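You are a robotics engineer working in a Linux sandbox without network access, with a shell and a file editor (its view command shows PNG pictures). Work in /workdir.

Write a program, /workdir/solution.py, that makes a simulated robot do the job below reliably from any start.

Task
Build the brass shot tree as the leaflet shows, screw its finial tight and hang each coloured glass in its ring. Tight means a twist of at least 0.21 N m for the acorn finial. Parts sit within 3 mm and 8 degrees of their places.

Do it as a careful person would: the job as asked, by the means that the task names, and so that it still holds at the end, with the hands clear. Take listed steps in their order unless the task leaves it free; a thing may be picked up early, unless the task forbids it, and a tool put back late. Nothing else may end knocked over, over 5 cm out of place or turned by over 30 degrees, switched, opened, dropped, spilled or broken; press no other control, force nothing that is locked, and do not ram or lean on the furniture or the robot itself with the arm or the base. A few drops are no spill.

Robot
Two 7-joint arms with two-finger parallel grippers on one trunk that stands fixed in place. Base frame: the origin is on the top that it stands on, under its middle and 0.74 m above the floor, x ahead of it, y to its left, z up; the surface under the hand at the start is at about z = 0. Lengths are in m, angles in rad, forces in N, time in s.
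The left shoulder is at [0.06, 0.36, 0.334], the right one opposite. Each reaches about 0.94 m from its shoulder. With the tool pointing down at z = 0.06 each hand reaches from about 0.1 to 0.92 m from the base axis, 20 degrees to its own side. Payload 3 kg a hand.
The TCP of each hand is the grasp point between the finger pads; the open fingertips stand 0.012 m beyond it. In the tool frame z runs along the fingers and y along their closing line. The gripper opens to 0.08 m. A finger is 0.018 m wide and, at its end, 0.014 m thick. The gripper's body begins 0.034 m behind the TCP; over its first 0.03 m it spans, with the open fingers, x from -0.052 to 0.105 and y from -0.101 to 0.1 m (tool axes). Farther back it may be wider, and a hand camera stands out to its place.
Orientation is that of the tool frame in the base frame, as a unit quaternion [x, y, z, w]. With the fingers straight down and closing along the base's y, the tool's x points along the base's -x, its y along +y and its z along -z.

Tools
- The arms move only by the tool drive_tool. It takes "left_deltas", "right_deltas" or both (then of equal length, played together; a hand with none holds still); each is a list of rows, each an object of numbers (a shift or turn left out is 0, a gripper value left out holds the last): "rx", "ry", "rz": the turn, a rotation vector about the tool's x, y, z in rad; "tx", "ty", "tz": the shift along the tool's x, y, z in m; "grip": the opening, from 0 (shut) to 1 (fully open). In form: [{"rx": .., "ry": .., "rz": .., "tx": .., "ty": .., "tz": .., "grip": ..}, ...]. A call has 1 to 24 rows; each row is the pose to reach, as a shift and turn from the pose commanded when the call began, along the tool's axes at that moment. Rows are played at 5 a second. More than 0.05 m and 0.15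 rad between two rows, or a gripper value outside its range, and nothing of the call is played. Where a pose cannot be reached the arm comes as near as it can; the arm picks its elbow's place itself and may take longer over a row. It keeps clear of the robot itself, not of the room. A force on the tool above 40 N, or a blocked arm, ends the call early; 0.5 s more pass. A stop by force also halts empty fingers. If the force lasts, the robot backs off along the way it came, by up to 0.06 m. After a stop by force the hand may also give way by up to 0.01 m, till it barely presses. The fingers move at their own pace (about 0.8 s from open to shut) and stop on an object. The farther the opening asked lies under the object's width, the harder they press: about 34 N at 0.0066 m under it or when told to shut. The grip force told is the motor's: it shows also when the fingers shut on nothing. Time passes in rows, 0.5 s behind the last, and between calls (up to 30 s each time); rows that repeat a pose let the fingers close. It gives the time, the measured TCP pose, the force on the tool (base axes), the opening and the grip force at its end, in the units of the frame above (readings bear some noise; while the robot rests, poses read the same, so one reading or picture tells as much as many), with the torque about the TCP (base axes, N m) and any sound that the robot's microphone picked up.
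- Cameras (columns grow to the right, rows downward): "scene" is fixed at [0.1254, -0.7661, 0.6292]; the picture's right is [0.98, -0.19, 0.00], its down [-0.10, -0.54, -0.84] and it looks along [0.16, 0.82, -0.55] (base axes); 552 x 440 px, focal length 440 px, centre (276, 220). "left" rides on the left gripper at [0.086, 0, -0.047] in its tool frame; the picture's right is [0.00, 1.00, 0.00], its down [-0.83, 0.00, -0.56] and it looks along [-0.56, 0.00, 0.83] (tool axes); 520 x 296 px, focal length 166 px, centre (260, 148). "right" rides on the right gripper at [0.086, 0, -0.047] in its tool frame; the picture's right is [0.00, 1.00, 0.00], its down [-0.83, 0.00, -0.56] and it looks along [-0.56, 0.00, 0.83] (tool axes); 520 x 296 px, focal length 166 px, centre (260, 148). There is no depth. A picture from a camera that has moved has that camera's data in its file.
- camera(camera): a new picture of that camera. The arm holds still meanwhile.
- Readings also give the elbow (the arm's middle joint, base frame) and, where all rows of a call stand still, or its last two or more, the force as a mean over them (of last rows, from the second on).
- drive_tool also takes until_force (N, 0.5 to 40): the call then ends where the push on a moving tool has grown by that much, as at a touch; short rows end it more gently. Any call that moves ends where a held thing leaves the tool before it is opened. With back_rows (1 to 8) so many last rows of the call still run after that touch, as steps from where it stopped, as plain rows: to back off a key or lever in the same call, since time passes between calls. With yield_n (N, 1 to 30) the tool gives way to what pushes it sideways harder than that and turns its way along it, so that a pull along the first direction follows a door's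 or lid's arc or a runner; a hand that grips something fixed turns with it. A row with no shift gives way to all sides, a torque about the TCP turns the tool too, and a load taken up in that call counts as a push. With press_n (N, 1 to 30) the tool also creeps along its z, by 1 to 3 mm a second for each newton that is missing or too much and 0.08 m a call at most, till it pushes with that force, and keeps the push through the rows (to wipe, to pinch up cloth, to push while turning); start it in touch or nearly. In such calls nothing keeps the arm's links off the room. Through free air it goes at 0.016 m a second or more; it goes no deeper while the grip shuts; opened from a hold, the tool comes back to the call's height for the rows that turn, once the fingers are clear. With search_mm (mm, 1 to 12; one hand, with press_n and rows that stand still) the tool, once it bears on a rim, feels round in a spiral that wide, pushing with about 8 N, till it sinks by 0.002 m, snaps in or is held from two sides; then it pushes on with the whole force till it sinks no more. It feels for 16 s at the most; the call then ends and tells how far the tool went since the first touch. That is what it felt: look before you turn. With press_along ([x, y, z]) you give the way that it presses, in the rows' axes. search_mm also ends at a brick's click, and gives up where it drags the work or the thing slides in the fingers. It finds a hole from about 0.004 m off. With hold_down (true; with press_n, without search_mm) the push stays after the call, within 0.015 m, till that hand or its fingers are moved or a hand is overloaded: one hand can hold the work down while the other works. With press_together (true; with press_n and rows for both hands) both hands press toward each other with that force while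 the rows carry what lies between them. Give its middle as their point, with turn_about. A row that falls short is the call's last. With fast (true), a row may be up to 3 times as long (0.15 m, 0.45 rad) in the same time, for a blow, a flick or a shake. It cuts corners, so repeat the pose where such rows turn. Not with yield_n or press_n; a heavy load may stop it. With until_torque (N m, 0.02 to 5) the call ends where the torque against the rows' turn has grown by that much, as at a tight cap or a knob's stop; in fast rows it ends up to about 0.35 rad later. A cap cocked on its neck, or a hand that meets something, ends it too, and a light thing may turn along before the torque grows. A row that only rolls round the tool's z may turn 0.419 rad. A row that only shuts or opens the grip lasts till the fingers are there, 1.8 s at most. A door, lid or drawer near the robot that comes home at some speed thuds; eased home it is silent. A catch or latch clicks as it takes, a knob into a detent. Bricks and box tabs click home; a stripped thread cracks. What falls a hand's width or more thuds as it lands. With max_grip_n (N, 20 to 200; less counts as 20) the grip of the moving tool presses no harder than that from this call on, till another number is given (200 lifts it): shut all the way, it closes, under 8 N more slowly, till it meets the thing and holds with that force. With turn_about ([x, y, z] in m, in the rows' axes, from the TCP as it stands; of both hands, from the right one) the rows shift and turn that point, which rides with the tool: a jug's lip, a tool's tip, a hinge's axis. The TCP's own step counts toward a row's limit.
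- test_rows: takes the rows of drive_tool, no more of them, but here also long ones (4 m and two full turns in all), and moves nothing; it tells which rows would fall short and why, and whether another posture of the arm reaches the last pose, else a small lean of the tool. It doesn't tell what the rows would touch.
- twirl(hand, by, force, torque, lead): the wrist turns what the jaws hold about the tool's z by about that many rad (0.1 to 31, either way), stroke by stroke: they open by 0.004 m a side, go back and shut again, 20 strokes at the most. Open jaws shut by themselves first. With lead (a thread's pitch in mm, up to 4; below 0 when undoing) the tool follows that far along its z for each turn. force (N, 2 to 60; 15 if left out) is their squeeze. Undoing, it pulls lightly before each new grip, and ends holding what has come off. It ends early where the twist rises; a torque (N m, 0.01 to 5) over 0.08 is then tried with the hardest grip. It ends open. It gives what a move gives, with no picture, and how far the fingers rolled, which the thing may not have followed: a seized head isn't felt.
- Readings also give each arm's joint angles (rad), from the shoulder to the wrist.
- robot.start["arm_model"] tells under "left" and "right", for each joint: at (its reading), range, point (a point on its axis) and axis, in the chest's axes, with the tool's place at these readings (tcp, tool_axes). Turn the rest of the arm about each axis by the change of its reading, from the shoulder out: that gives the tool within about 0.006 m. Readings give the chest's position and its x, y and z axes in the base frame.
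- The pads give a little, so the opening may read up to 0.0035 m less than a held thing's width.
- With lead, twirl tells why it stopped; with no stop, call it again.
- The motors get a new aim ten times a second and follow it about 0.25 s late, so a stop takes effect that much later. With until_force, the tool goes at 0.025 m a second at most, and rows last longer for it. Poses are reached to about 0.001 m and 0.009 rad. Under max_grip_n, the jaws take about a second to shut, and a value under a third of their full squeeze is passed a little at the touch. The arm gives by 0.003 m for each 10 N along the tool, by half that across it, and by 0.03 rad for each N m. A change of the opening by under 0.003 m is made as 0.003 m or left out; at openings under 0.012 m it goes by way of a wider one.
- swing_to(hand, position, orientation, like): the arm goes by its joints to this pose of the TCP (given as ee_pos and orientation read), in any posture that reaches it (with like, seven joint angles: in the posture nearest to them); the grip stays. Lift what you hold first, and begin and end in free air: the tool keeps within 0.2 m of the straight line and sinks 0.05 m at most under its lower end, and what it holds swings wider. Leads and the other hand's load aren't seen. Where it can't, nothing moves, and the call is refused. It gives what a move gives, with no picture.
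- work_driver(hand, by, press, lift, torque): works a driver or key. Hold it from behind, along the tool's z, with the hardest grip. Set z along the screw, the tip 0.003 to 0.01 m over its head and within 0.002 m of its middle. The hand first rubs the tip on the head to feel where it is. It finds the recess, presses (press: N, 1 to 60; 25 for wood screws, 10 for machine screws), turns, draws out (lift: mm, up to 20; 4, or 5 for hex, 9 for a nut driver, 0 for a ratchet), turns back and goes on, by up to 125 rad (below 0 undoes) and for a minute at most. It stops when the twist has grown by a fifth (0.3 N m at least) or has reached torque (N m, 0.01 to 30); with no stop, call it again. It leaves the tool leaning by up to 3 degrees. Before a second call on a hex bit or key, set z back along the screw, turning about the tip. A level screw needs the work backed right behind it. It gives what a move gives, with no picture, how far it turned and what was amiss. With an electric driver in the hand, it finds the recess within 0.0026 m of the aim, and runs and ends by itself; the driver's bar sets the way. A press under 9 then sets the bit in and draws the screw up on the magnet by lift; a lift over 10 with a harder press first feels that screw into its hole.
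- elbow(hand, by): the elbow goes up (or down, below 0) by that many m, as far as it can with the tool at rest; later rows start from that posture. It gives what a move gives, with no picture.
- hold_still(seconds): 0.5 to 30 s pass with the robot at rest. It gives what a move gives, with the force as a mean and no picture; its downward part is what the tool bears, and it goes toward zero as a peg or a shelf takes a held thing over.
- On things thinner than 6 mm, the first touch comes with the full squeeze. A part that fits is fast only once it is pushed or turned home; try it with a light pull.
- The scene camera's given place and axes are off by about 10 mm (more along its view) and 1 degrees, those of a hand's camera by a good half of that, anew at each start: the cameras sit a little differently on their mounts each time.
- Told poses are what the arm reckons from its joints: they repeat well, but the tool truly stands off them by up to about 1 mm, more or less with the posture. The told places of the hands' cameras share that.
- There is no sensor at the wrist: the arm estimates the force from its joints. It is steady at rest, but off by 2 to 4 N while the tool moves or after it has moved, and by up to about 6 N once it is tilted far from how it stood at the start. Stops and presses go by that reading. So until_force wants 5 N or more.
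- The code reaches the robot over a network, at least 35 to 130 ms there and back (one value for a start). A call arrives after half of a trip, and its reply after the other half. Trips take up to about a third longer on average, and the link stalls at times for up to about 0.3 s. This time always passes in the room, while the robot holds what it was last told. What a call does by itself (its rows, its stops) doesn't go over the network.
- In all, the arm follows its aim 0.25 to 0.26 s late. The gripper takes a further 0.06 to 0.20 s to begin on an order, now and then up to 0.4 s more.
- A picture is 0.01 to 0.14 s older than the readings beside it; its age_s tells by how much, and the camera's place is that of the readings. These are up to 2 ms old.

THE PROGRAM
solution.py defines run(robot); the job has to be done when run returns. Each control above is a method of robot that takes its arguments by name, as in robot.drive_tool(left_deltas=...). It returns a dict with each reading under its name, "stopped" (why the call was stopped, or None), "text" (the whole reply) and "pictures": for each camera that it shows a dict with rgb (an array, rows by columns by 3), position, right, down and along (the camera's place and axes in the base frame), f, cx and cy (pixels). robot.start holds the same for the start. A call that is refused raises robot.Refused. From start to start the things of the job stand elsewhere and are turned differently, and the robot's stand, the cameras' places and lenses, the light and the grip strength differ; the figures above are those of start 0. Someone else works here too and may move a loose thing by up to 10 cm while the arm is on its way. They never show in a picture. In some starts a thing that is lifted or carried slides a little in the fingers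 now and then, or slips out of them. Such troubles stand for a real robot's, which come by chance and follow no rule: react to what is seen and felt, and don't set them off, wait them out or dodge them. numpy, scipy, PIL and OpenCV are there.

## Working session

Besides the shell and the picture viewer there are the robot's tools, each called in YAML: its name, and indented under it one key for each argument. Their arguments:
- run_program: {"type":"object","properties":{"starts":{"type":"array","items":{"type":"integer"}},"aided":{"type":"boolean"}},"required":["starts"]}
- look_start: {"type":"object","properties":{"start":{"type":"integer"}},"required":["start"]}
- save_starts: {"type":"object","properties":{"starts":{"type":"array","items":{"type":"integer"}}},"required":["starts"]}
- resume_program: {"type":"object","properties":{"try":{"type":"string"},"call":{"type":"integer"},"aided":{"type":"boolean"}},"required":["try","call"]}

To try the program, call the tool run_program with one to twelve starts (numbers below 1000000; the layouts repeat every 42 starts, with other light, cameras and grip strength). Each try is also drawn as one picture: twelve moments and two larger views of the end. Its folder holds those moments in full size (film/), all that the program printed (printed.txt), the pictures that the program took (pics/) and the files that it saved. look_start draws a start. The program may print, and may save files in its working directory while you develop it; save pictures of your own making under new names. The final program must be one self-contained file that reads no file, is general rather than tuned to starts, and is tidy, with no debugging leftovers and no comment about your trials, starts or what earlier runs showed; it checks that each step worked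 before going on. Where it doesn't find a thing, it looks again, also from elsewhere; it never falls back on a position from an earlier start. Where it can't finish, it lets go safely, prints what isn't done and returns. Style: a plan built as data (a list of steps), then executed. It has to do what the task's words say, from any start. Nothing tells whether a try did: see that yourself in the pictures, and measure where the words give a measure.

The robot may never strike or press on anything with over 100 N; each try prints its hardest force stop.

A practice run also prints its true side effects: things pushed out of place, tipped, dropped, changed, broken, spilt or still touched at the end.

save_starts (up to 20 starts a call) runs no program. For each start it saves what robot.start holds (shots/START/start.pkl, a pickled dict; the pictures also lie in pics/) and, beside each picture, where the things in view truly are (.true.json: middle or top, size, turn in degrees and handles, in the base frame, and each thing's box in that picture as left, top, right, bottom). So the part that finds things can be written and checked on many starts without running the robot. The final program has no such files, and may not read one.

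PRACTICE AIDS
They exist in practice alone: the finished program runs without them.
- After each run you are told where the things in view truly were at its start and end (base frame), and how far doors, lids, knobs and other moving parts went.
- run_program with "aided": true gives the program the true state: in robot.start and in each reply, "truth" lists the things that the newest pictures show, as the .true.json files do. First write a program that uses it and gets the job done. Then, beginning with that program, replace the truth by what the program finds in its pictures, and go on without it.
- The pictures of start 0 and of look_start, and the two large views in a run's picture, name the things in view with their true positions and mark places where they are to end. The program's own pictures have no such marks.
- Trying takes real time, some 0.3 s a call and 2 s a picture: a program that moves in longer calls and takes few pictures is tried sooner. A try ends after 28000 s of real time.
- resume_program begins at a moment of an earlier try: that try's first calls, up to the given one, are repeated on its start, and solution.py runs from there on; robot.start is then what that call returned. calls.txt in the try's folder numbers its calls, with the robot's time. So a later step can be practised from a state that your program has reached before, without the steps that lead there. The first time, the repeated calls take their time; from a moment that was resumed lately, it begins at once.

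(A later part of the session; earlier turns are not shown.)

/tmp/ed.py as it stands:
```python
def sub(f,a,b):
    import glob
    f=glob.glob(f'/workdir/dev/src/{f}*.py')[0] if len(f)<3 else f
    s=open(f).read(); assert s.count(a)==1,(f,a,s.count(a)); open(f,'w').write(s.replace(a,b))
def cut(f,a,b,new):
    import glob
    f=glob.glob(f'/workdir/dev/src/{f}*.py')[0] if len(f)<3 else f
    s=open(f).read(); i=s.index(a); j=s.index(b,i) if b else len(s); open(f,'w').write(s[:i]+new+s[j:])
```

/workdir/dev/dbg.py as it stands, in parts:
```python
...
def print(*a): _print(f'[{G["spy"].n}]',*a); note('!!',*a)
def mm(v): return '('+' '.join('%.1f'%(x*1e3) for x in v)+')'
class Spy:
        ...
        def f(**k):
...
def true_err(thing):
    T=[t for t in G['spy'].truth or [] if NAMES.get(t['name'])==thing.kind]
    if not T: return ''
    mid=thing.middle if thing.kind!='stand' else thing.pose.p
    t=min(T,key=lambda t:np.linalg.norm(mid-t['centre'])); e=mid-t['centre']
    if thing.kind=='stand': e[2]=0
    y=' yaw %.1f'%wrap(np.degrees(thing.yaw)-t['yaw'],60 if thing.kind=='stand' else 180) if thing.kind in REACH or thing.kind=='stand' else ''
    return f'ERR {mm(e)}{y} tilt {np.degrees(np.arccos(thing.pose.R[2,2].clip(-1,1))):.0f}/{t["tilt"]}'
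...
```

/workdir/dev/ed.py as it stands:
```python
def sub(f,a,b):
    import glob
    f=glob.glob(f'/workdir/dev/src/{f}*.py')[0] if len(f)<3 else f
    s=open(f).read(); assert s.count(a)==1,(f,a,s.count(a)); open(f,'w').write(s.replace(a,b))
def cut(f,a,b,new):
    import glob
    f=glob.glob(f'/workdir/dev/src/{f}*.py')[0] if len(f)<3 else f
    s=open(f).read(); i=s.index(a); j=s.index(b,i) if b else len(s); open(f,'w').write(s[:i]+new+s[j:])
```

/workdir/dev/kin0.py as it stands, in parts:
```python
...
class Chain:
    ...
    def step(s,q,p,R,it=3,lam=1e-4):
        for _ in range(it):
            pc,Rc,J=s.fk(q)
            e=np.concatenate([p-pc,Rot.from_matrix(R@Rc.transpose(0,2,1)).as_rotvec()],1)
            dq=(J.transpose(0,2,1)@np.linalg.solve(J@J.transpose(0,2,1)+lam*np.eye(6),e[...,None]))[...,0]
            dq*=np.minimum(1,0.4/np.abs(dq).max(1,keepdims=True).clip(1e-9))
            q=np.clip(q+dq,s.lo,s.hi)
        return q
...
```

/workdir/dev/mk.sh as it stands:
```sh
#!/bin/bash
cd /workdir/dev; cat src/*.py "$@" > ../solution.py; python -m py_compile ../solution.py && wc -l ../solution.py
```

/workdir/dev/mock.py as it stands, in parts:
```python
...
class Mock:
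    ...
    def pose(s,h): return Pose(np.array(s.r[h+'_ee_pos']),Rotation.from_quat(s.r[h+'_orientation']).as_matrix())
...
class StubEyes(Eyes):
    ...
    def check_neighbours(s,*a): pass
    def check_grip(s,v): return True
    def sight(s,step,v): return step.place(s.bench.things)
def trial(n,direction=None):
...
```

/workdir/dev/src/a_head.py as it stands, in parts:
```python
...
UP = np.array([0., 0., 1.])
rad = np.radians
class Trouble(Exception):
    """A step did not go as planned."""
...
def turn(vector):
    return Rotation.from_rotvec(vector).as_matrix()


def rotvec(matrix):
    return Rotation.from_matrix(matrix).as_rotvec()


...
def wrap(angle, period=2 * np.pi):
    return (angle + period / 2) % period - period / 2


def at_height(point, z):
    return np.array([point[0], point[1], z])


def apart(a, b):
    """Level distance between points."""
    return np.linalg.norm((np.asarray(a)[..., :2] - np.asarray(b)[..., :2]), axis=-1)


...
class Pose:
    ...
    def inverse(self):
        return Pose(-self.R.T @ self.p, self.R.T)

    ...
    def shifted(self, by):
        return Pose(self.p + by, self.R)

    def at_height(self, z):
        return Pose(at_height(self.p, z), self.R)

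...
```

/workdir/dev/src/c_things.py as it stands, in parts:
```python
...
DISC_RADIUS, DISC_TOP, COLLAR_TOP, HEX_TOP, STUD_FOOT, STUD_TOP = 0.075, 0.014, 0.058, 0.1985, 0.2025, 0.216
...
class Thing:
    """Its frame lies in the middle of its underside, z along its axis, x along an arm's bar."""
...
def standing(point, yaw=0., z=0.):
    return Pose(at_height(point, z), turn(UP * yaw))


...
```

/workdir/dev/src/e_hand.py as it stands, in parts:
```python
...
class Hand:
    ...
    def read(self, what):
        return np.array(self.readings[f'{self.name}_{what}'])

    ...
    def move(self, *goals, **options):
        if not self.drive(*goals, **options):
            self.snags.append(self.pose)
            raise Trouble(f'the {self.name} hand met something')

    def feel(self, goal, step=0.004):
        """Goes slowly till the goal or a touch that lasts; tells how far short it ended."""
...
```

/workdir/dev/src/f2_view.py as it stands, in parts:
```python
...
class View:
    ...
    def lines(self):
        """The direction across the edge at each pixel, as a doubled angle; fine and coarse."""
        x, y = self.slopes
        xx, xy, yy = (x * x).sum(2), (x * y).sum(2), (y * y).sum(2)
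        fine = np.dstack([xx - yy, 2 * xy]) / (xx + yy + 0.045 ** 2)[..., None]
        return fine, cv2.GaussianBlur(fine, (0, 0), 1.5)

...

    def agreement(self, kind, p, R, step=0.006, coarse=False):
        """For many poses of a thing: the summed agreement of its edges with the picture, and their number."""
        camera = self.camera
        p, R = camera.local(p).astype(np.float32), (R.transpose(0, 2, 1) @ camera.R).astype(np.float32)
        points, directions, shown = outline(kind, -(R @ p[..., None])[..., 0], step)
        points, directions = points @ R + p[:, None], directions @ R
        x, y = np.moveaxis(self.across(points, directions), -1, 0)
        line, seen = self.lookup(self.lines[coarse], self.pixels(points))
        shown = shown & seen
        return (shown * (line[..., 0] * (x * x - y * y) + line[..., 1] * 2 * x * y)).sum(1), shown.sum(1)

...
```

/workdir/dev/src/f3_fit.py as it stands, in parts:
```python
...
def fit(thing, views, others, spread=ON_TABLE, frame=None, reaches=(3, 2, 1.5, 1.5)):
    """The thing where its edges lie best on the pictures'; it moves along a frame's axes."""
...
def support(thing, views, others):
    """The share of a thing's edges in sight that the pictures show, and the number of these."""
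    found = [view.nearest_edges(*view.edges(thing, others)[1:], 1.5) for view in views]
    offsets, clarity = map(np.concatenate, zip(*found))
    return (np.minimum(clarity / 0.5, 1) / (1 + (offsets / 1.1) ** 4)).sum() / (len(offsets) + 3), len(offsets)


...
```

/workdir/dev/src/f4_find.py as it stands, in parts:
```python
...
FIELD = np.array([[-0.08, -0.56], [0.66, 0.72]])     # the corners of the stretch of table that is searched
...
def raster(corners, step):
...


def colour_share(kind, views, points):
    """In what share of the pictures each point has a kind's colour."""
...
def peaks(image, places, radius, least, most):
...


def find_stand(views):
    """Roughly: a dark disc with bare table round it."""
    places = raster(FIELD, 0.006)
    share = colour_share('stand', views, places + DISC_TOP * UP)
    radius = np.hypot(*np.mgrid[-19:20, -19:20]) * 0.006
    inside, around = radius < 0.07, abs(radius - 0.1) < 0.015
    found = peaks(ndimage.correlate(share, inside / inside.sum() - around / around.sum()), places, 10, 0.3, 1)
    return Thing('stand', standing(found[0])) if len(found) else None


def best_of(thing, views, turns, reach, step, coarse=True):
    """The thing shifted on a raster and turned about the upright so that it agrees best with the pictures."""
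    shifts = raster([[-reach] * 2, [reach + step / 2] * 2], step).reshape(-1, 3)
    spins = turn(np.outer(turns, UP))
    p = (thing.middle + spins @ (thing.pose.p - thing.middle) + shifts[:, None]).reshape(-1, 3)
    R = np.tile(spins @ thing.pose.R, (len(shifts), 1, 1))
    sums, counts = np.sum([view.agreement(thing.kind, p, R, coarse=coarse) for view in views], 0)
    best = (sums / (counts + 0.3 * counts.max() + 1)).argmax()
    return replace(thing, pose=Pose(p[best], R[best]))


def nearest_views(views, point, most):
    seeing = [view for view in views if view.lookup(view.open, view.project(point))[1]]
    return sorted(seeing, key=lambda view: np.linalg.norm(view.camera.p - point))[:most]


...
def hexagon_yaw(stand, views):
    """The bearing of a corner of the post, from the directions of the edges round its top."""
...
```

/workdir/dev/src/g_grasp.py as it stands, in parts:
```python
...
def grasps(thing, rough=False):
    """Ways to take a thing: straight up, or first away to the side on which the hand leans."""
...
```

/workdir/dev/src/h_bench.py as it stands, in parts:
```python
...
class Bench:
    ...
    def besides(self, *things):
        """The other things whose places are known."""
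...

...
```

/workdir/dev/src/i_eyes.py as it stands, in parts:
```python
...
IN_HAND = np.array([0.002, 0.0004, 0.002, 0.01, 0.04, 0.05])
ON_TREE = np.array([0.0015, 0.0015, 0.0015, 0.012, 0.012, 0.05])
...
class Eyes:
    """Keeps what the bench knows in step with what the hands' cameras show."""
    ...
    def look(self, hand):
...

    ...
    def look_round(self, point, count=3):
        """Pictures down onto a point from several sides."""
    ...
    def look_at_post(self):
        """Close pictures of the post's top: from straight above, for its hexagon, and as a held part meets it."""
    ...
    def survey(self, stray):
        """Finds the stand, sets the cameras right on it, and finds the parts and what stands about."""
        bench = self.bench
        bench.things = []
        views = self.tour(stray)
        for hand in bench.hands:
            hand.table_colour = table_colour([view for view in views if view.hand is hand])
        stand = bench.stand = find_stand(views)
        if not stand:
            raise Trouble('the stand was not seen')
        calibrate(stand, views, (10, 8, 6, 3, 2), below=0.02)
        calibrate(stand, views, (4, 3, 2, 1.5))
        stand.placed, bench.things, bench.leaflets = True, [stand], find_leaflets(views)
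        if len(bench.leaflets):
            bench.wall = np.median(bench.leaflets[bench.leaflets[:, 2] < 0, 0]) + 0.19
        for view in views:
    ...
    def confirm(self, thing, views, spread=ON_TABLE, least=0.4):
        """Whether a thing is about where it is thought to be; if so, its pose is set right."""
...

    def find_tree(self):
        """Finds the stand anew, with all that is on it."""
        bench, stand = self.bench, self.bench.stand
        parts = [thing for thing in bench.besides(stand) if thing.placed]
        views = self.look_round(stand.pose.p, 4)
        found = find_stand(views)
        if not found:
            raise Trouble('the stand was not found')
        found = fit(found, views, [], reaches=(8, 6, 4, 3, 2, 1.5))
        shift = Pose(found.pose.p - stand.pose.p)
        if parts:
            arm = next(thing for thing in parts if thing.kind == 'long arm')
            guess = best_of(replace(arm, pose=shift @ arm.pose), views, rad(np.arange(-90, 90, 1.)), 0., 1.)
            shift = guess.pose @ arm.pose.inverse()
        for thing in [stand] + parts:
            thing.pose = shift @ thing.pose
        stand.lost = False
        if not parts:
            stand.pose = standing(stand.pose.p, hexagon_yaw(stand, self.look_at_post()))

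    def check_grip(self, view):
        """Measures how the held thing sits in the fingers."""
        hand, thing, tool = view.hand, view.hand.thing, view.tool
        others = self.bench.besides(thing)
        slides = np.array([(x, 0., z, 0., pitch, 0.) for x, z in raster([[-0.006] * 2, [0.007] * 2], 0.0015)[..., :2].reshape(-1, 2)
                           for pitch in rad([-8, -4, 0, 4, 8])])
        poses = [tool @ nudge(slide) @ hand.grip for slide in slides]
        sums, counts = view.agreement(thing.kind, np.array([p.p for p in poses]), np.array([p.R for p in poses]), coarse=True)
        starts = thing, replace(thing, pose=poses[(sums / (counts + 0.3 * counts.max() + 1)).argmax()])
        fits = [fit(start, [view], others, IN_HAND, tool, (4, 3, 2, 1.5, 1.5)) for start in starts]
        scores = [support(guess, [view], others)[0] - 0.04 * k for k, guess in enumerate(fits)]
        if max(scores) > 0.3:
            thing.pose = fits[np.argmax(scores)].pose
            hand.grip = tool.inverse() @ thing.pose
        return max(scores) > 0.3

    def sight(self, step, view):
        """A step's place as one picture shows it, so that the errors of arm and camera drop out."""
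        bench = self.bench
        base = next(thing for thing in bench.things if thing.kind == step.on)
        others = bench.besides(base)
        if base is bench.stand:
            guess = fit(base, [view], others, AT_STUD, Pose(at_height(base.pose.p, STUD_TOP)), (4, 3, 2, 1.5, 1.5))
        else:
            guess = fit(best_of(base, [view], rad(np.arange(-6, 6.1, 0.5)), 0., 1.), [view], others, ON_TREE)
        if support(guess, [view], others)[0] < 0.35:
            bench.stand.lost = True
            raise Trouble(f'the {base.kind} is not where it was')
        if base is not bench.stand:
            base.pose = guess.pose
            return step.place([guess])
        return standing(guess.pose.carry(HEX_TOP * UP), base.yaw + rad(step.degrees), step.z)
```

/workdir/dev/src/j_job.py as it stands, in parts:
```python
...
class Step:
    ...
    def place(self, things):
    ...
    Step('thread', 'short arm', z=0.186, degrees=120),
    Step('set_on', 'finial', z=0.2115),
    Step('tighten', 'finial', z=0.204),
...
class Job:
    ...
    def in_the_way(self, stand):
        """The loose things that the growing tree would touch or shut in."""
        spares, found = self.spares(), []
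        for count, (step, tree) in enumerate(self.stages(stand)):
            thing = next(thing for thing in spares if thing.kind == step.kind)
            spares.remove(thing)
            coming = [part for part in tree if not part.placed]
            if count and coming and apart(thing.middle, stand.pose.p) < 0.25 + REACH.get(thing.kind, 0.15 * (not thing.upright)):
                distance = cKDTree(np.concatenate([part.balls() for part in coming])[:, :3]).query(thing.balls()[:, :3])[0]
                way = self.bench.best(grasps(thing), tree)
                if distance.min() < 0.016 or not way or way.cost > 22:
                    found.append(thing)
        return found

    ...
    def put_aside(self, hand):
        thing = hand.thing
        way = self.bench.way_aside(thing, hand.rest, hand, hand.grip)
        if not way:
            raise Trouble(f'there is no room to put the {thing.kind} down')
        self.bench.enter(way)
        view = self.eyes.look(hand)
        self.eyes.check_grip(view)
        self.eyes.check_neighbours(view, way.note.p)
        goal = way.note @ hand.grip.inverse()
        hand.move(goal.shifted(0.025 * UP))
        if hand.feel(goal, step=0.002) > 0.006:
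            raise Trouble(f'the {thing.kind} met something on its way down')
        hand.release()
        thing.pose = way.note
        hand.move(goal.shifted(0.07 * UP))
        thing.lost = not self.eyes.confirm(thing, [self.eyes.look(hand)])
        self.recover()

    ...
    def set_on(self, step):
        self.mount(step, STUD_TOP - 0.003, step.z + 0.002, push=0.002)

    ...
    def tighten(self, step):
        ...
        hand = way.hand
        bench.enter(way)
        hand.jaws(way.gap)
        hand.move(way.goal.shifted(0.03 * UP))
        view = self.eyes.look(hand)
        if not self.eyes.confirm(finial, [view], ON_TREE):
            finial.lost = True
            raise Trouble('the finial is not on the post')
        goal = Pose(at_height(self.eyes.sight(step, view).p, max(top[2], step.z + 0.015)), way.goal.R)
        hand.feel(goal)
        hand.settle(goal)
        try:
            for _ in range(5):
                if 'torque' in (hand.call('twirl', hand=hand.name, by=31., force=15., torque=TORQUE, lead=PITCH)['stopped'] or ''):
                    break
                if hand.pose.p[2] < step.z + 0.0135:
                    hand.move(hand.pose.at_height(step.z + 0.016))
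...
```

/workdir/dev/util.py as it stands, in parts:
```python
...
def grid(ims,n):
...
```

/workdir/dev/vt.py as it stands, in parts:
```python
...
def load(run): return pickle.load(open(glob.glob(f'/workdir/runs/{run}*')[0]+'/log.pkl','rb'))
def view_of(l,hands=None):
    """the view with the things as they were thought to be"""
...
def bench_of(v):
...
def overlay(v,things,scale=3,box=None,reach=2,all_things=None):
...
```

View /workdir/v/a.png

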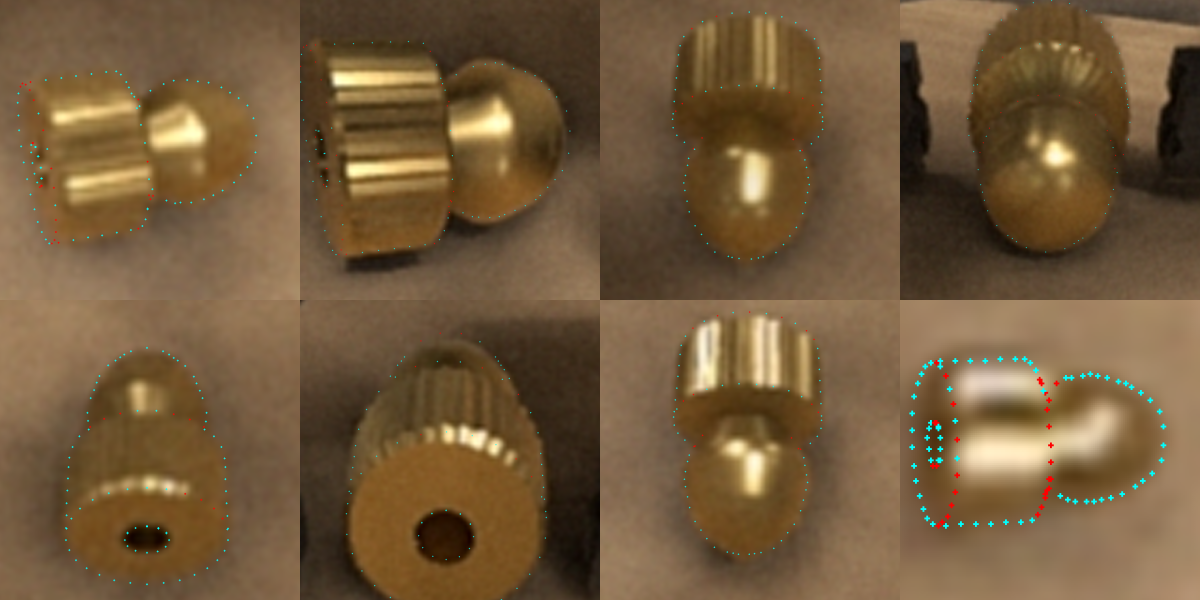

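```bash
cd /workdir/dev; cat > /tmp/p3.py <<'EOF'
from ed import *
sub('f4','''def find_stand(views):
    """Roughly: a dark disc with bare table round it."""
    places = raster(FIELD, 0.006)
    share = colour_share('stand', views, places + DISC_TOP * UP)
    radius = np.hypot(*np.mgrid[-19:20, -19:20]) * 0.006
    inside, around = radius < 0.07, abs(radius - 0.1) < 0.015
    found = peaks(ndimage.correlate(share, inside / inside.sum() - around / around.sum()), places, 10, 0.3, 1)
    return Thing('stand', standing(found[0])) if len(found) else None
''','''def find_stands(views, corners=FIELD):
    """Roughly, the likeliest first: dark discs with bare table round them, other than the robot's foot."""
    places = raster(corners, 0.006)
    share = colour_share('stand', views, places + DISC_TOP * UP)
    radius = np.hypot(*np.mgrid[-19:20, -19:20]) * 0.006
    inside, around = radius < 0.07, abs(radius - 0.1) < 0.015
    contrast = ndimage.correlate(share, inside / inside.sum() - around / around.sum()) * (apart(places, UP) > 0.12)
    return [Thing('stand', standing(place)) for place in peaks(contrast, places, 10, 0.25, 3)]
''')
sub('i',"stand = bench.stand = find_stand(views)","stand = bench.stand = next(iter(find_stands(views)), None)")
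cut('i','    def find_tree','    def check_grip','''    def find_tree(self):
        """Finds the stand anew, with all that is on it."""
        bench, stand = self.bench, self.bench.stand
        parts = [thing for thing in bench.besides(stand) if thing.placed]
        views = self.look_round(stand.pose.p, 4)
        guesses = [stand] + find_stands(views, [stand.pose.p[:2] - 0.2, stand.pose.p[:2] + 0.2])
        guesses = [fit(guess, views, [], reaches=(6, 4, 3, 2, 1.5)) for guess in guesses]
        found = max(guesses, key=lambda guess: support(guess, views, [])[0])
        if support(found, views, [])[0] < 0.35:
            raise Trouble('the stand was not found')
        shift = Pose(found.pose.p - stand.pose.p)
        for arm in [thing for thing in parts if thing.kind == 'long arm']:
            guess = best_of(replace(arm, pose=shift @ arm.pose), views, rad(np.arange(-90, 90, 1.)), 0., 1.)
            shift = guess.pose @ arm.pose.inverse()
        for thing in [stand] + parts:
            thing.pose = shift @ thing.pose
        stand.lost = False
        if not parts:
            corner = hexagon_yaw(stand, self.look_at_post())
            stand.pose = standing(stand.pose.p, stand.yaw + wrap(corner - stand.yaw, rad(60)))

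''')
cut('i','    def check_grip','    def sight','''    def check_grip(self, view):
        """Measures how the held thing sits in the fingers; tells whether the picture showed that."""
        hand, thing, tool = view.hand, view.hand.thing, view.tool
        others = self.bench.besides(thing)
        starts = [thing, best_slide(thing, view, rad(np.arange(-8, 9, 4))), best_slide(thing, view, rad(np.arange(-90, 91, 6)))]
        fits = [fit(start, [view], others, IN_HAND, tool, (4, 3, 2, 1.5, 1.5)) for start in starts]
        scores = [support(guess, [view], others)[0] - doubt for guess, doubt in zip(fits, (0., 0.04, 0.12))]
        if max(scores) > 0.3:
            thing.pose = fits[np.argmax(scores)].pose
            hand.grip = tool.inverse() @ thing.pose
        return max(scores) > 0.3

''')
cut('f4','def best_of','def nearest_views','''def best_pose(thing, views, p, R):
    """The thing in that one of many poses which agrees best with the pictures."""
    sums, counts = np.sum([view.agreement(thing.kind, p, R) for view in views], 0)
    best = (sums / (counts + 0.3 * counts.max() + 1)).argmax()
    return replace(thing, pose=Pose(p[best], R[best]))


def best_of(thing, views, turns, reach, step):
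    """The thing shifted on a raster and turned about the upright to suit the pictures."""
    shifts = raster([[-reach] * 2, [reach + step / 2] * 2], step).reshape(-1, 3)
    spins = turn(np.outer(turns, UP))
    p = (thing.middle + spins @ (thing.pose.p - thing.middle) + shifts[:, None]).reshape(-1, 3)
    return best_pose(thing, views, p, np.tile(spins @ thing.pose.R, (len(shifts), 1, 1)))


def best_slide(thing, view, turns):
    """The held thing slid between the pads and turned about the closing line to suit a picture."""
    tool = view.tool
    shifts = raster([[-0.006] * 2, [0.007] * 2], 0.0015).reshape(-1, 3) @ tool.R.T[[0, 2, 1]]
    spins = turn(np.outer(turns, tool.R[:, 1]))
    p = (tool.p + spins @ (thing.pose.p - tool.p) + shifts[:, None]).reshape(-1, 3)
    return best_pose(thing, [view], p, np.tile(spins @ thing.pose.R, (len(shifts), 1, 1)))


''')
sub('f2',"def agreement(self, kind, p, R, step=0.006, coarse=False):","def agreement(self, kind, p, R):")
sub('f2',"[..., 0], step)\n        points, directions = points @ R","[..., 0], 0.006)\n        points, directions = points @ R")
sub('f2',"self.lines[coarse]","self.lines")
sub('f2','as a doubled angle; fine and coarse."""','as a doubled angle."""')
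sub('f2',"""        fine = np.dstack([xx - yy, 2 * xy]) / (xx + yy + 0.045 ** 2)[..., None]
        return fine, cv2.GaussianBlur(fine, (0, 0), 1.5)""","""        return cv2.GaussianBlur(np.dstack([xx - yy, 2 * xy]) / (xx + yy + 0.045 ** 2)[..., None], (0, 0), 1.5)""")
sub('i',"""        others = bench.besides(base)
        if base is bench.stand:
""","""        others = bench.besides(base)
        if support(base, [view], others)[1] < 25:
            return step.place([base])
        if base is bench.stand:
""")
sub('j',"Step('set_on', 'finial', z=0.2115),","Step('set_on', 'finial', on='short arm', z=0.0255),")
sub('j',"step.z + 0.002, push=0.002)","STUD_TOP - 0.0025, push=0.002)")
sub('j',"way = self.bench.best(grasps(thing), tree)","way = self.bench.best(grasps(thing, rough=True), tree)")
sub('j',"""        if hand.feel(goal, step=0.002) > 0.006:
            raise Trouble(f'the {thing.kind} met something on its way down')
""","""        hand.feel(goal, step=0.002)
""")
sub('j',"""        hand.move(goal.shifted(0.07 * UP))
""","""        hand.move(goal.shifted(0.07 * UP), step=0.025)
""")
EOF
python /tmp/p3.py; grep -n "coarse" src/*; ./mk.sh dbg.py; export OMP_NUM_THREADS=1; (python mock.py "[10,0]" > /tmp/m1.txt 2>&1 &  python mock.py "[31,17]" > /tmp/m2.txt 2>&1; wait); cat /tmp/m1.txt /tmp/m2.txt
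```

```text
1930 ../solution.py
10 ok calls 329 pics 96 cpu 52 (lay 11) (no green glass) R:lon L:sle-11 R:med-12 L:sle+12 R:sho-24 R:ora-11 L:blu+23 R:blu-24 L:fin+24 R:fin-24 L:gre L:gre-12 R:ora L:ora+11 L:blu R:blu+12
0 ok calls 271 pics 84 cpu 58 (lay 13) R:lon-11 L:sle R:med L:sle+12 R:sho+12 L:ora+12 L:fin-11 R:gre+12 L:gre R:ora-48 R:ora L:blu-12 R:blu-12
31 ok calls 277 pics 88 cpu 61 (lay 14) R:lon-12 R:sle-24 L:med-11 L:sle-62 L:sho-12 L:blu-12 R:fin+24 L:fin-24 L:gre+12 R:gre R:ora L:ora-24 L:blu-12 R:blu
17 ok calls 310 pics 96 cpu 75 (lay 16) L:gre L:ora-24 R:lon R:sle-12 R:med L:sle-12 R:sho-12 R:fin+12 L:fin-18 L:gre-12 L:gre L:blu+24 R:ora-48 L:ora-24 R:blu R:blu
```

```bash
cd /workdir/dev; cat > /tmp/p4.py <<'EOF'
from ed import *
sub('j',"""        view = self.eyes.look(hand)
        if not self.eyes.confirm(finial, [view], ON_TREE):
""","""        if not self.eyes.confirm(finial, [self.eyes.look(hand)], ON_TREE):
""")
sub('j',"at_height(self.eyes.sight(step, view).p, max(top[2], step.z + 0.015))","at_height(finial.pose.p, max(top[2], step.z + 0.015))")
EOF
python /tmp/p4.py; ./mk.sh dbg.py
```

```text
1929 ../solution.py
```

run_program:
  starts: [0,3]
  aided: true

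```text
start 0: the program ran to its end; ended at 1006 s after 494 calls; force stops 0; side effects: none; picture: runs/033_start0/film.png
truly, at the start (base frame, m): tree stand middle [0.285, 0.044, 0.108], turned -88.0 degrees; long tree arm middle [0.319, 0.171, 0.009], turned 4.0 degrees; spacer sleeve middle [0.227, -0.261, 0.023], turned -113.0 degrees; green shooter glass middle [0.371, -0.264, 0.029], turned 120.0 degrees; green shooter glass middle [0.419, -0.045, 0.029], turned 44.0 degrees; medium tree arm middle [0.342, 0.261, 0.009], turned -4.0 degrees; spacer sleeve middle [0.131, -0.1, 0.023], turned 7.0 degrees; orange shooter glass middle [0.194, -0.185, 0.029], turned 144.0 degrees; orange shooter glass middle [0.294, -0.09, 0.029], turned 90.0 degrees; short tree arm middle [0.318, 0.366, 0.009], turned -11.0 degrees; blue shooter glass middle [0.367, -0.181, 0.029], turned 99.0 degrees; blue shooter glass middle [0.444, 0.042, 0.029], turned -43.0 degrees; acorn finial middle [0.291, -0.274, 0.012], turned -30.0 degrees; shot tree leaflet middle [0.618, -0.205, 0.133], turned -90.0 degrees; red dasher bottle middle [0.415, -0.375, 0.05], turned -90.0 degrees; small rye bottle middle [0.44, -0.465, 0.07], turned -90.0 degrees
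truly, at the end (base frame, m): tree stand middle [0.285, 0.044, 0.108], turned -88.0 degrees; long tree arm middle [0.286, 0.044, 0.067], turned 32.0 degrees; spacer sleeve middle [0.286, 0.043, 0.163], turned -147.0 degrees; green shooter glass middle [0.18, -0.023, 0.056], turned -53.0 degrees; green shooter glass middle [0.391, 0.111, 0.056], turned 136.0 degrees; medium tree arm middle [0.286, 0.044, 0.131], turned -88.0 degrees; spacer sleeve middle [0.285, 0.044, 0.099], turned 22.0 degrees; orange shooter glass middle [0.287, -0.054, 0.12], turned -50.0 degrees; orange shooter glass middle [0.282, 0.141, 0.12], turned 166.0 degrees; short tree arm middle [0.286, 0.044, 0.195], turned -28.0 degrees; blue shooter glass middle [0.347, 0.013, 0.184], turned -127.0 degrees; blue shooter glass middle [0.225, 0.076, 0.184], turned -85.0 degrees; acorn finial middle [0.285, 0.044, 0.225], turned -2.0 degrees; absinthe glass middle [0.37, 0.695, 0.053], turned -90.0 degrees; copper stirring spoon middle [0.187, -0.727, 0.021], turned -90.0 degrees; absinthe glass middle [0.37, 0.595, 0.053], turned -90.0 degrees
[177] aside finial
[177] aside green glass
[319] aside blue glass
[439] hang the blue glass: it stopped at a height of 0.1869
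[447] hang the blue glass: it stopped at a height of 0.1873
[453] hang the blue glass: it stopped at a height of 0.1874
[461] hang the blue glass: it stopped at a height of 0.1872
[462] hang the blue glass: the blue glass does not go on
[494] The tree is built, its finial is tight and the six glasses hang in their rings.

start 3: the program ran to its end; ended at 138 s after 73 calls; force stops 0; side effects: tr sleeve0 is still touched; picture: runs/033_start3/film.png
truly, at the start (base frame, m): tree stand middle [0.279, -0.005, 0.108], turned -84.0 degrees; long tree arm middle [0.379, 0.133, 0.009], turned -2.0 degrees; spacer sleeve middle [0.056, 0.06, 0.023], turned 155.0 degrees; green shooter glass middle [0.453, 0.02, 0.029], turned -34.0 degrees; green shooter glass middle [0.459, -0.157, 0.029], turned 46.0 degrees; medium tree arm middle [0.335, 0.205, 0.009], turned 0.0 degrees; spacer sleeve middle [0.363, -0.126, 0.023], turned -109.0 degrees; orange shooter glass middle [0.377, -0.305, 0.029], turned -46.0 degrees; orange shooter glass middle [0.321, -0.186, 0.029], turned -157.0 degrees; short tree arm middle [0.349, 0.344, 0.009], turned 139.0 degrees; blue shooter glass middle [0.46, -0.262, 0.029], turned 106.0 degrees; blue shooter glass middle [0.111, -0.136, 0.029], turned 131.0 degrees; acorn finial middle [0.151, 0.05, 0.012], turned 57.0 degrees; shot tree leaflet middle [0.624, -0.16, 0.133], turned -90.0 degrees; absinthe glass middle [0.37, 0.545, 0.053], turned -90.0 degrees; red dasher bottle middle [0.415, -0.425, 0.05], turned -90.0 degrees
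truly, at the end (base frame, m): tree stand middle [0.279, -0.005, 0.108], turned -84.0 degrees; long tree arm middle [0.379, 0.133, 0.009], turned -2.0 degrees; spacer sleeve middle [0.123, 0.1, 0.275], turned 152.0 degrees; green shooter glass middle [0.453, 0.02, 0.029], turned -34.0 degrees; green shooter glass middle [0.459, -0.157, 0.029], turned 46.0 degrees; medium tree arm middle [0.335, 0.205, 0.009], turned 0.0 degrees; spacer sleeve middle [0.363, -0.126, 0.023], turned -109.0 degrees; orange shooter glass middle [0.377, -0.305, 0.029], turned -46.0 degrees; orange shooter glass middle [0.321, -0.186, 0.029], turned -157.0 degrees; short tree arm middle [0.349, 0.344, 0.009], turned 139.0 degrees; blue shooter glass middle [0.46, -0.262, 0.029], turned 106.0 degrees; blue shooter glass middle [0.111, -0.136, 0.029], turned 131.0 degrees; acorn finial middle [0.151, 0.05, 0.012], turned 57.0 degrees; absinthe glass middle [0.37, 0.645, 0.053], turned -90.0 degrees; absinthe glass middle [0.37, 0.545, 0.053], turned -90.0 degrees; pewter saucer middle [0.26, 0.545, 0.007], turned -90.0 degrees
[48] aside sleeve
[63] thread the long arm: the right arm fell short
[64] thread the long arm: the right arm fell short
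[65] thread the long arm: the right arm fell short
[66] thread the long arm: the right arm fell short
[67] thread the long arm: the right arm fell short
[68] thread the long arm: the right arm fell short
[69] thread the long arm: the right arm fell short
[69] Stopped: could not thread the long arm. Not done: thread the long arm, thread the sleeve, thread the medium arm, thread the sleeve, thread the short arm, set_on the finial, tighten the finial, hang the green glass, hang the green glass, hang the orange glass, hang the orange glass, hang the blue glass, hang the blue glass, inspect the parts.
[70] letting go: the right arm fell short
[71] letting go: the right arm fell short
[72] letting go: the right arm fell short
[73] letting go: the right arm fell short
```

```bash
cd /workdir/runs/033_start3; sed -n '/STEP thread/,/\[66\]/p' log.txt | cut -c1-520; cd ../033_start0; grep -A1 "twirl" log.txt | cut -c1-420; grep STEP log.txt
```

```text
STEP thread the long arm call 48 cpu 37
!! aside sleeve
  GRASP sleeve right (55.5 59.7 43.0) yaw 30 tilt -62 cost 24.5 out 2
    [49] swing r [0.1693, 0.0719, 0.3343] F[1.6, -0.2, 0.3] g0.08 t108.9 
    [50] swing r [0.1251, 0.0997, 0.3496] F[0.0, -0.4, -0.5] g0.08 t111.1 
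    [51] drive r [0.1248, 0.0998, 0.35] F[0.5, -0.6, -0.7] g0.0378 t112.3 
    [52] drive r [0.1262, 0.1004, 0.0986] F[0.9, -1.4, 0.1] g0.0378 t114.6 
    [53] pic 14 right
  confirm sleeve True like 0.90 shift (0.6 0.5 0.0) ERR (0.1 0.2 -0.0) tilt 0/0
  neighbours fin 0.08:-1.00
    [54] drive r [0.1254, 0.1004, 0.0489] F[1.0, -1.2, -0.7] g0.0378 t117.4 6.0
    [55] drive r [0.0559, 0.0592, 0.0487] F[1.6, -0.7, -1.1] g0.0378 t121.4 6.0
    [56] drive r [0.0559, 0.0603, 0.0435] F[0.5, -2.1, 0.0] g0.0378 t122.4 6.0
    [57] pic 15 right
  confirm sleeve True like 0.90 shift (0.1 0.1 0.0) ERR (0.2 0.3 -0.0) tilt 0/0
    [58] drive r [0.056, 0.0601, 0.0423] F[0.8, -1.3, 0.5] g0.0378 t123.3 
    [59] drive r [0.0573, 0.0602, 0.0435] F[0.6, -1.1, 0.0] g0.0378 t124.2 
    [60] drive r [0.0572, 0.0602, 0.0434] F[0.6, -1.6, 0.3] g0.0199 t125.1 
    [61] drive r [0.0557, 0.0589, 0.0485] F[1.3, -0.8, -2.0] g0.0199 t125.9 
    [62] drive r [0.1246, 0.1007, 0.0493] F[-0.6, -2.0, -1.3] g0.0199 t127.1 
    [63] drive r [0.1243, 0.1012, 0.2961] F[0.7, -1.8, -2.0] g0.0199 t129.5  right hand out of reach, approached as far as the arm can: row 8 (row 8: the arm would meet the other arm; short by 0.021 m and 0.0 rad)
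!! thread the long arm: the right arm fell short
    [64] drive r [0.1242, 0.1013, 0.2956] F[0.7, -1.9, -1.9] g0.0199 t130.3  right hand out of reach, approached as far as the arm can: row 1 (row 1: the arm would meet the other arm; short by 0.027 m and 0.0 rad)
!! thread the long arm: the right arm fell short
    [65] drive r [0.1242, 0.1013, 0.2956] F[0.6, -1.8, -2.0] g0.0199 t131.1  right hand out of reach, approached as far as the arm can: row 1 (row 1: the arm would meet the other arm; short by 0.027 m and 0.0 rad)
!! thread the long arm: the right arm fell short
    [66] drive r [0.1242, 0.1013, 0.2956] F[0.8, -1.9, -2.0] g0.0199 t131.9  right hand out of reach, approached as far as the arm can: row 1 (row 1: the arm would meet the other arm; short by 0.027 m and 0.0 rad)
    [260] twirl r [0.2852, 0.0442, 0.2219] F[0.2, -1.4, 0.3] g0.0427 t528.2  fingers rolled: 18.326 strokes: 7
        T [0.15, 0.08, 0.04] 0.1
    [261] twirl r [0.2855, 0.0439, 0.2173] F[0.1, -0.2, -0.1] g0.043 t590.6  fingers rolled: 16.232 strokes: 6
        T [0.05, 0.04, 0.11] 0.0
--
    [263] twirl r [0.2854, 0.0437, 0.2199] F[0.7, -0.5, -0.1] g0.0421 t627.1  fingers rolled: 4.276 strokes: 4 stopped: the twist at the wrist rose to the torque asked for
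        T [0.06, 0.17, 0.01] 0.1
    [264] twirl r [0.2852, 0.0438, 0.2194] F[1.1, -0.2, -0.1] g0.0419 t650.8  fingers rolled: 1.03 strokes: 4 stopped: the twist at the wrist rose to the torque asked for
        T [0.1, 0.13, 0.02] 0.0
STEP find the parts call 0 cpu 1
STEP lay_out the parts call 47 cpu 23
STEP thread the long arm call 48 cpu 39
STEP thread the sleeve call 73 cpu 46
STEP thread the medium arm call 98 cpu 50
STEP thread the sleeve call 124 cpu 55
STEP thread the short arm call 151 cpu 59
STEP set_on the finial call 176 cpu 65
STEP tighten the finial call 248 cpu 79
STEP hang the green glass call 267 cpu 80
STEP hang the green glass call 293 cpu 85
STEP hang the orange glass call 318 cpu 92
STEP hang the orange glass call 366 cpu 101
STEP hang the blue glass call 391 cpu 104
STEP hang the blue glass call 413 cpu 107
STEP inspect the parts call 481 cpu 115
```

```bash
cd /workdir/runs/033_start0; sed -n '/\[419\]/,/\[470\]/p' log.txt | cut -c1-170
```

```text
    [419] drive r [0.3771, 0.2807, 0.3503] F[1.2, 0.5, 0.3] g0.0661 t909.7 
    [420] drive r [0.3768, 0.2817, 0.1196] F[1.3, 0.2, -0.1] g0.0661 t911.8 
    [421] pic 86 right
  confirm blue glass True like 0.77 shift (1.5 -2.1 0.0) ERR (0.5 -1.3 -0.0) tilt 0/0
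  neighbours
    [422] drive r [0.3785, 0.2785, 0.0482] F[1.9, 0.6, 0.7] g0.0661 t915.6 6.0
    [423] pic 87 right
  confirm blue glass True like 0.66 shift (-0.5 1.8 0.0) ERR (-0.1 0.5 -0.0) tilt 0/0
    [424] drive r [0.3776, 0.2808, 0.0485] F[2.1, -0.1, -0.1] g0.0661 t916.6 
    [425] drive r [0.3776, 0.2804, 0.0494] F[2.0, 0.1, -0.2] g0.0661 t917.5 
    [426] drive r [0.3778, 0.2803, 0.0493] F[1.8, 0.2, 0.0] g0.0472 t919.2 
    [427] drive r [0.378, 0.2799, 0.0691] F[1.2, -1.2, -0.3] g0.0472 t920.2 
    [428] drive r [0.3772, 0.2793, 0.3504] F[0.8, -0.2, -1.5] g0.0472 t922.7 
    [429] swing r [0.3759, 0.1535, 0.3796] F[1.4, -0.2, -1.0] g0.0472 t924.7 
    [430] swing r [0.3452, 0.0117, 0.3495] F[0.7, 0.0, -1.9] g0.0472 t926.5 
    [431] pic 88 right
  sight short arm sup 0.72/205 shift (2.3 -0.1 2.0) ERR (1.3 -0.2 3.5) yaw 0.7 tilt 1/0
  grip blue glass True sup 0.70/88 slide (0.2 -0.4 0.5) [ 0.  -1.5 -0. ] ERR (-1.2 0.1 -1.4) tilt 2/0
    [432] drive r [0.3456, 0.0131, 0.2525] F[1.5, 0.0, -0.6] g0.0472 t928.1 
    [433] pic 89 right
  sight short arm sup 0.73/90 shift (-0.2 -0.4 -0.7) ERR (1.2 -0.2 2.4) yaw 0.4 tilt 1/0
  grip blue glass True sup 0.72/84 slide (-1.2 0.0 0.1) [-0.2 -1.7 -0.3] ERR (-2.9 0.7 -0.5) tilt 2/2
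    [434] drive r [0.3483, 0.0113, 0.2525] F[1.3, 0.3, -1.0] g0.0472 t929.3 
    [435] pic 90 right
  sight short arm sup 0.76/88 shift (0.2 -0.1 0.0) ERR (1.1 -0.2 2.0) yaw 0.4 tilt 1/0
  grip blue glass True sup 0.76/85 slide (-0.7 -0.1 1.1) [-0.1  0.7  0. ] ERR (-3.0 1.2 -1.7) tilt 1/3
    [436] drive r [0.3489, 0.0113, 0.2534] F[1.2, 0.8, -0.3] g0.0472 t930.7 
    [437] drive r [0.3492, 0.0114, 0.2449] F[1.4, -0.3, 0.6] g0.0472 t931.9 6.0
    [438] drive r [0.3491, 0.0114, 0.2381] F[1.4, 1.0, -0.1] g0.0472 t933.6 6.0 stopped in row 6 (right hand): the force on the tool changed by as much as was asked; the 
    [439] drive r [0.3491, 0.0116, 0.2381] F[1.5, 0.6, 0.7] g0.0472 t934.9 7.0 stopped in row 3 (right hand): the force on the tool changed by as much as was asked; the c
!! hang the blue glass: it stopped at a height of 0.1869
    [440] drive r [0.349, 0.0109, 0.2536] F[0.6, 0.1, -1.1] g0.0472 t935.9 
    [441] drive r [0.349, 0.0108, 0.2533] F[0.3, 0.7, -1.1] g0.0472 t936.8 
    [442] pic 91 right
  sight short arm sup 0.77/88 shift (0.2 -0.3 0.2) ERR (1.3 -0.2 1.7) yaw 0.3 tilt 1/0
  grip blue glass True sup 0.75/84 slide (-0.0 -0.0 -0.2) [-0.2  0.1 -0.1] ERR (-2.5 0.8 -1.7) tilt 0/3
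    [443] drive r [0.3502, 0.0107, 0.2543] F[1.1, -0.3, -1.5] g0.0472 t938.0 
    [444] drive r [0.3487, 0.0109, 0.2524] F[1.1, -0.1, -0.7] g0.0472 t938.8 
    [445] drive r [0.3496, 0.0111, 0.2445] F[0.5, -0.6, -0.5] g0.0472 t940.0 6.0
    [446] drive r [0.3496, 0.011, 0.2383] F[1.0, 0.1, 0.6] g0.0472 t941.6 6.0 stopped in row 5 (right hand): the force on the tool changed by as much as was asked; the co
    [447] drive r [0.3494, 0.0108, 0.2383] F[1.1, 1.4, 0.6] g0.0472 t942.8 7.0 stopped in row 3 (right hand): the force on the tool changed by as much as was asked; the c
!! hang the blue glass: it stopped at a height of 0.1873
    [448] drive r [0.3493, 0.0107, 0.2534] F[1.7, -0.3, -2.7] g0.0472 t943.8 
    [449] drive r [0.3494, 0.0107, 0.2532] F[1.6, -0.4, -2.7] g0.0472 t944.6 
    [450] pic 92 right
  sight short arm sup 0.76/89 shift (0.3 -0.2 0.1) ERR (1.4 -0.3 1.3) yaw 0.3 tilt 1/0
  grip blue glass True sup 0.75/84 slide (0.0 0.0 0.0) [-0.1 -0.  -0.2] ERR (-3.1 1.6 -1.8) tilt 0/3
    [451] drive r [0.3504, 0.0097, 0.2445] F[1.8, -1.3, -1.2] g0.0472 t946.3 6.0
    [452] drive r [0.3502, 0.0106, 0.2385] F[0.0, -1.4, -0.5] g0.0472 t947.9 6.0 stopped in row 5 (right hand): the force on the tool changed by as much as was asked; the
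    [453] drive r [0.3499, 0.0111, 0.2384] F[0.5, -1.5, 0.0] g0.0472 t949.1 7.0 stopped in row 3 (right hand): the force on the tool changed by as much as was asked; the 
!! hang the blue glass: it stopped at a height of 0.1874
    [454] drive r [0.3496, 0.0101, 0.253] F[2.2, 0.3, -0.3] g0.0472 t950.2 
    [455] drive r [0.3498, 0.0113, 0.2537] F[2.2, -0.5, 0.6] g0.0472 t951.0 
    [456] pic 93 right
  sight short arm sup 0.76/89 shift (0.2 0.1 -0.3) ERR (1.4 -0.3 0.7) yaw 0.6 tilt 1/0
  grip blue glass True sup 0.75/84 slide (0.2 0.1 0.1) [ 0.   0.  -0.1] ERR (-2.5 1.1 -2.3) tilt 0/3
    [457] drive r [0.3498, 0.0103, 0.2535] F[2.2, 0.0, 0.6] g0.0472 t952.2 
    [458] drive r [0.3498, 0.0105, 0.2533] F[1.7, 0.0, -0.4] g0.0472 t953.1 
    [459] drive r [0.3489, 0.0113, 0.2448] F[0.5, 0.2, -0.6] g0.0472 t954.3 6.0
    [460] drive r [0.3499, 0.0116, 0.2383] F[0.6, 0.6, 1.1] g0.0472 t955.9 6.0 stopped in row 5 (right hand): the force on the tool changed by as much as was asked; the c
    [461] drive r [0.3498, 0.0114, 0.2382] F[1.4, -0.3, 1.1] g0.0472 t957.1 7.0 stopped in row 3 (right hand): the force on the tool changed by as much as was asked; the 
!! hang the blue glass: it stopped at a height of 0.1872
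    [462] drive r [0.3498, 0.0112, 0.2541] F[1.4, 0.6, -1.3] g0.0472 t958.2 
!! hang the blue glass: the blue glass does not go on
    [463] drive r [0.3492, 0.0109, 0.3497] F[1.5, -1.0, -1.2] g0.0472 t959.4 
    [464] swing r [0.3469, 0.0116, 0.3498] F[1.6, -0.2, -0.2] g0.0472 t963.7 
    [465] pic 94 right
  sight short arm sup 0.79/259 shift (-1.5 -0.2 -2.3) ERR (-0.4 -0.2 -2.5) yaw -0.1 tilt 2/0
  grip blue glass True sup 0.79/83 slide (0.2 -0.2 -1.3) [ 1.1  4.1 -0.6] ERR (1.2 -0.3 0.1) tilt 4/3
    [466] swing r [0.3485, 0.0114, 0.3504] F[0.9, -1.1, -0.1] g0.0472 t968.7 
    [467] pic 95 right
  sight short arm sup 0.81/232 shift (1.7 0.7 3.2) ERR (1.2 0.3 0.5) yaw 0.2 tilt 2/0
  grip blue glass True sup 0.76/82 slide (1.4 0.4 -0.4) [-0.6 -0.6  0.4] ERR (0.5 0.4 0.1) tilt 1/2
    [468] drive r [0.3458, 0.0109, 0.2521] F[0.2, -0.3, -0.8] g0.0472 t970.3 
    [469] pic 96 right
  sight short arm sup 0.72/96 shift (0.4 0.0 -0.1) ERR (1.2 -0.9 1.0) yaw 1.2 tilt 1/0
  grip blue glass True sup 0.72/83 slide (0.3 -0.0 -0.4) [ 0.5 -0.1 -0.3] ERR (0.2 1.4 0.2) tilt 1/1
    [470] drive r [0.3496, 0.0118, 0.253] F[-0.3, 0.4, -0.6] g0.0472 t971.5 
```

```bash
cd /workdir/dev; cat > /tmp/t3.py <<'EOF'
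exec(open('/workdir/dev/vt.py').read())
L=load('033_start0')['log']; ims=[]; pairs=[]
for i in (88,89,91,95):
    v=view_of(L[i]); b=bench_of(v); e=Eyes(b); e.check_grip(v); f=v.hand.thing
    im=overlay(v,[f],6,box=(f.middle,56),all_things=v.things); ims.append(cv2.resize(im,(520,520),interpolation=cv2.INTER_AREA)); print(true_err(f), mm(v.hand.grip.p), np.degrees(rotvec(v.hand.grip.R)))
cv2.imwrite('/workdir/v/a.png',grid(ims,2)[...,::-1])
EOF
python /tmp/t3.py; grep "grip .* glass" ../runs/033_start0/log.txt | cut -c8-130
```

```text
ERR (-1.2 0.1 -1.4) tilt 2/0 (-1.0 -0.4 49.9) [-68.336 165.2    -0.725]
ERR (-2.9 0.7 -0.5) tilt 2/2 (-3.6 -0.1 49.9) [-67.29  164.012  -2.077]
ERR (-2.5 0.8 -1.7) tilt 0/3 (-3.7 -0.0 50.9) [-67.473 164.819  -2.047]
ERR (0.5 0.4 0.1) tilt 1/2 (1.2 -0.1 49.3) [  67.12 -165.77   -0.59]
green glass True sup 0.79/82 slide (0.9 -0.1 0.4) [-0.   0.7  0. ] ERR (-0.4 -0.4 -0.8) tilt 1/0
green glass True sup 0.72/58 slide (-0.6 0.5 0.6) [-0.1  1.   0.4] ERR (-1.1 -1.9 -0.1) tilt 1/0
green glass True sup 0.68/57 slide (0.5 -0.1 -0.2) [ 0.1 -1.  -1. ] ERR (-1.2 -1.4 -0.8) tilt 1/1
green glass True sup 0.70/57 slide (0.0 0.2 -0.6) [ 0.  -0.9 -0.2] ERR (-1.3 -1.2 0.6) tilt 1/0
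green glass True sup 0.78/85 slide (-0.4 0.3 0.2) [ 0.5 -0.3  2.3] ERR (-0.2 -0.1 -0.2) tilt 1/0
green glass True sup 0.77/86 slide (-1.6 0.6 0.9) [0.6 0.7 2. ] ERR (-0.0 -0.6 -0.8) tilt 1/1
green glass True sup 0.77/86 slide (-0.4 0.3 -0.4) [ 0.2 -0.1  0.2] ERR (-0.8 -0.7 -1.0) tilt 0/2
blue glass True sup 0.75/85 slide (-2.1 -0.6 0.5) [-0.7 -0.2 -2.6] ERR (0.5 -0.9 -1.0) tilt 1/0
orange glass True sup 0.80/32 slide (-0.3 -0.2 0.1) [-0.   0.2 -1. ] ERR (1.0 0.2 0.3) tilt 1/1
orange glass True sup 0.91/32 slide (0.0 -0.1 0.0) [ 0. -0.  0.] ERR (0.8 0.5 0.4) tilt 0/1
orange glass True sup 0.70/82 slide (-0.2 0.3 1.1) [-0.2  0.6 -0. ] ERR (-0.2 0.1 -1.2) tilt 0/0
orange glass True sup 0.74/83 slide (-0.5 0.1 0.5) [-0.1  0.  -0.1] ERR (0.7 1.0 -1.5) tilt 1/0
blue glass True sup 0.69/83 slide (-1.3 -0.0 0.2) [ 0.1 -0.6  0.7] ERR (-0.2 0.1 -0.5) tilt 1/0
blue glass True sup 0.75/83 slide (-0.1 0.1 0.1) [-0.1 -0.1 -0.5] ERR (-0.3 -0.4 -0.5) tilt 0/1
blue glass True sup 0.70/88 slide (0.2 -0.4 0.5) [ 0.  -1.5 -0. ] ERR (-1.2 0.1 -1.4) tilt 2/0
blue glass True sup 0.72/84 slide (-1.2 0.0 0.1) [-0.2 -1.7 -0.3] ERR (-2.9 0.7 -0.5) tilt 2/2
blue glass True sup 0.76/85 slide (-0.7 -0.1 1.1) [-0.1  0.7  0. ] ERR (-3.0 1.2 -1.7) tilt 1/3
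blue glass True sup 0.75/84 slide (-0.0 -0.0 -0.2) [-0.2  0.1 -0.1] ERR (-2.5 0.8 -1.7) tilt 0/3
blue glass True sup 0.75/84 slide (0.0 0.0 0.0) [-0.1 -0.  -0.2] ERR (-3.1 1.6 -1.8) tilt 0/3
blue glass True sup 0.75/84 slide (0.2 0.1 0.1) [ 0.   0.  -0.1] ERR (-2.5 1.1 -2.3) tilt 0/3
blue glass True sup 0.79/83 slide (0.2 -0.2 -1.3) [ 1.1  4.1 -0.6] ERR (1.2 -0.3 0.1) tilt 4/3
blue glass True sup 0.76/82 slide (1.4 0.4 -0.4) [-0.6 -0.6  0.4] ERR (0.5 0.4 0.1) tilt 1/2
blue glass True sup 0.72/83 slide (0.3 -0.0 -0.4) [ 0.5 -0.1 -0.3] ERR (0.2 1.4 0.2) tilt 1/1
blue glass True sup 0.72/85 slide (-0.1 0.2 0.7) [ 0.4 -2.   0.1] ERR (-0.8 1.0 -0.7) tilt 2/1
```

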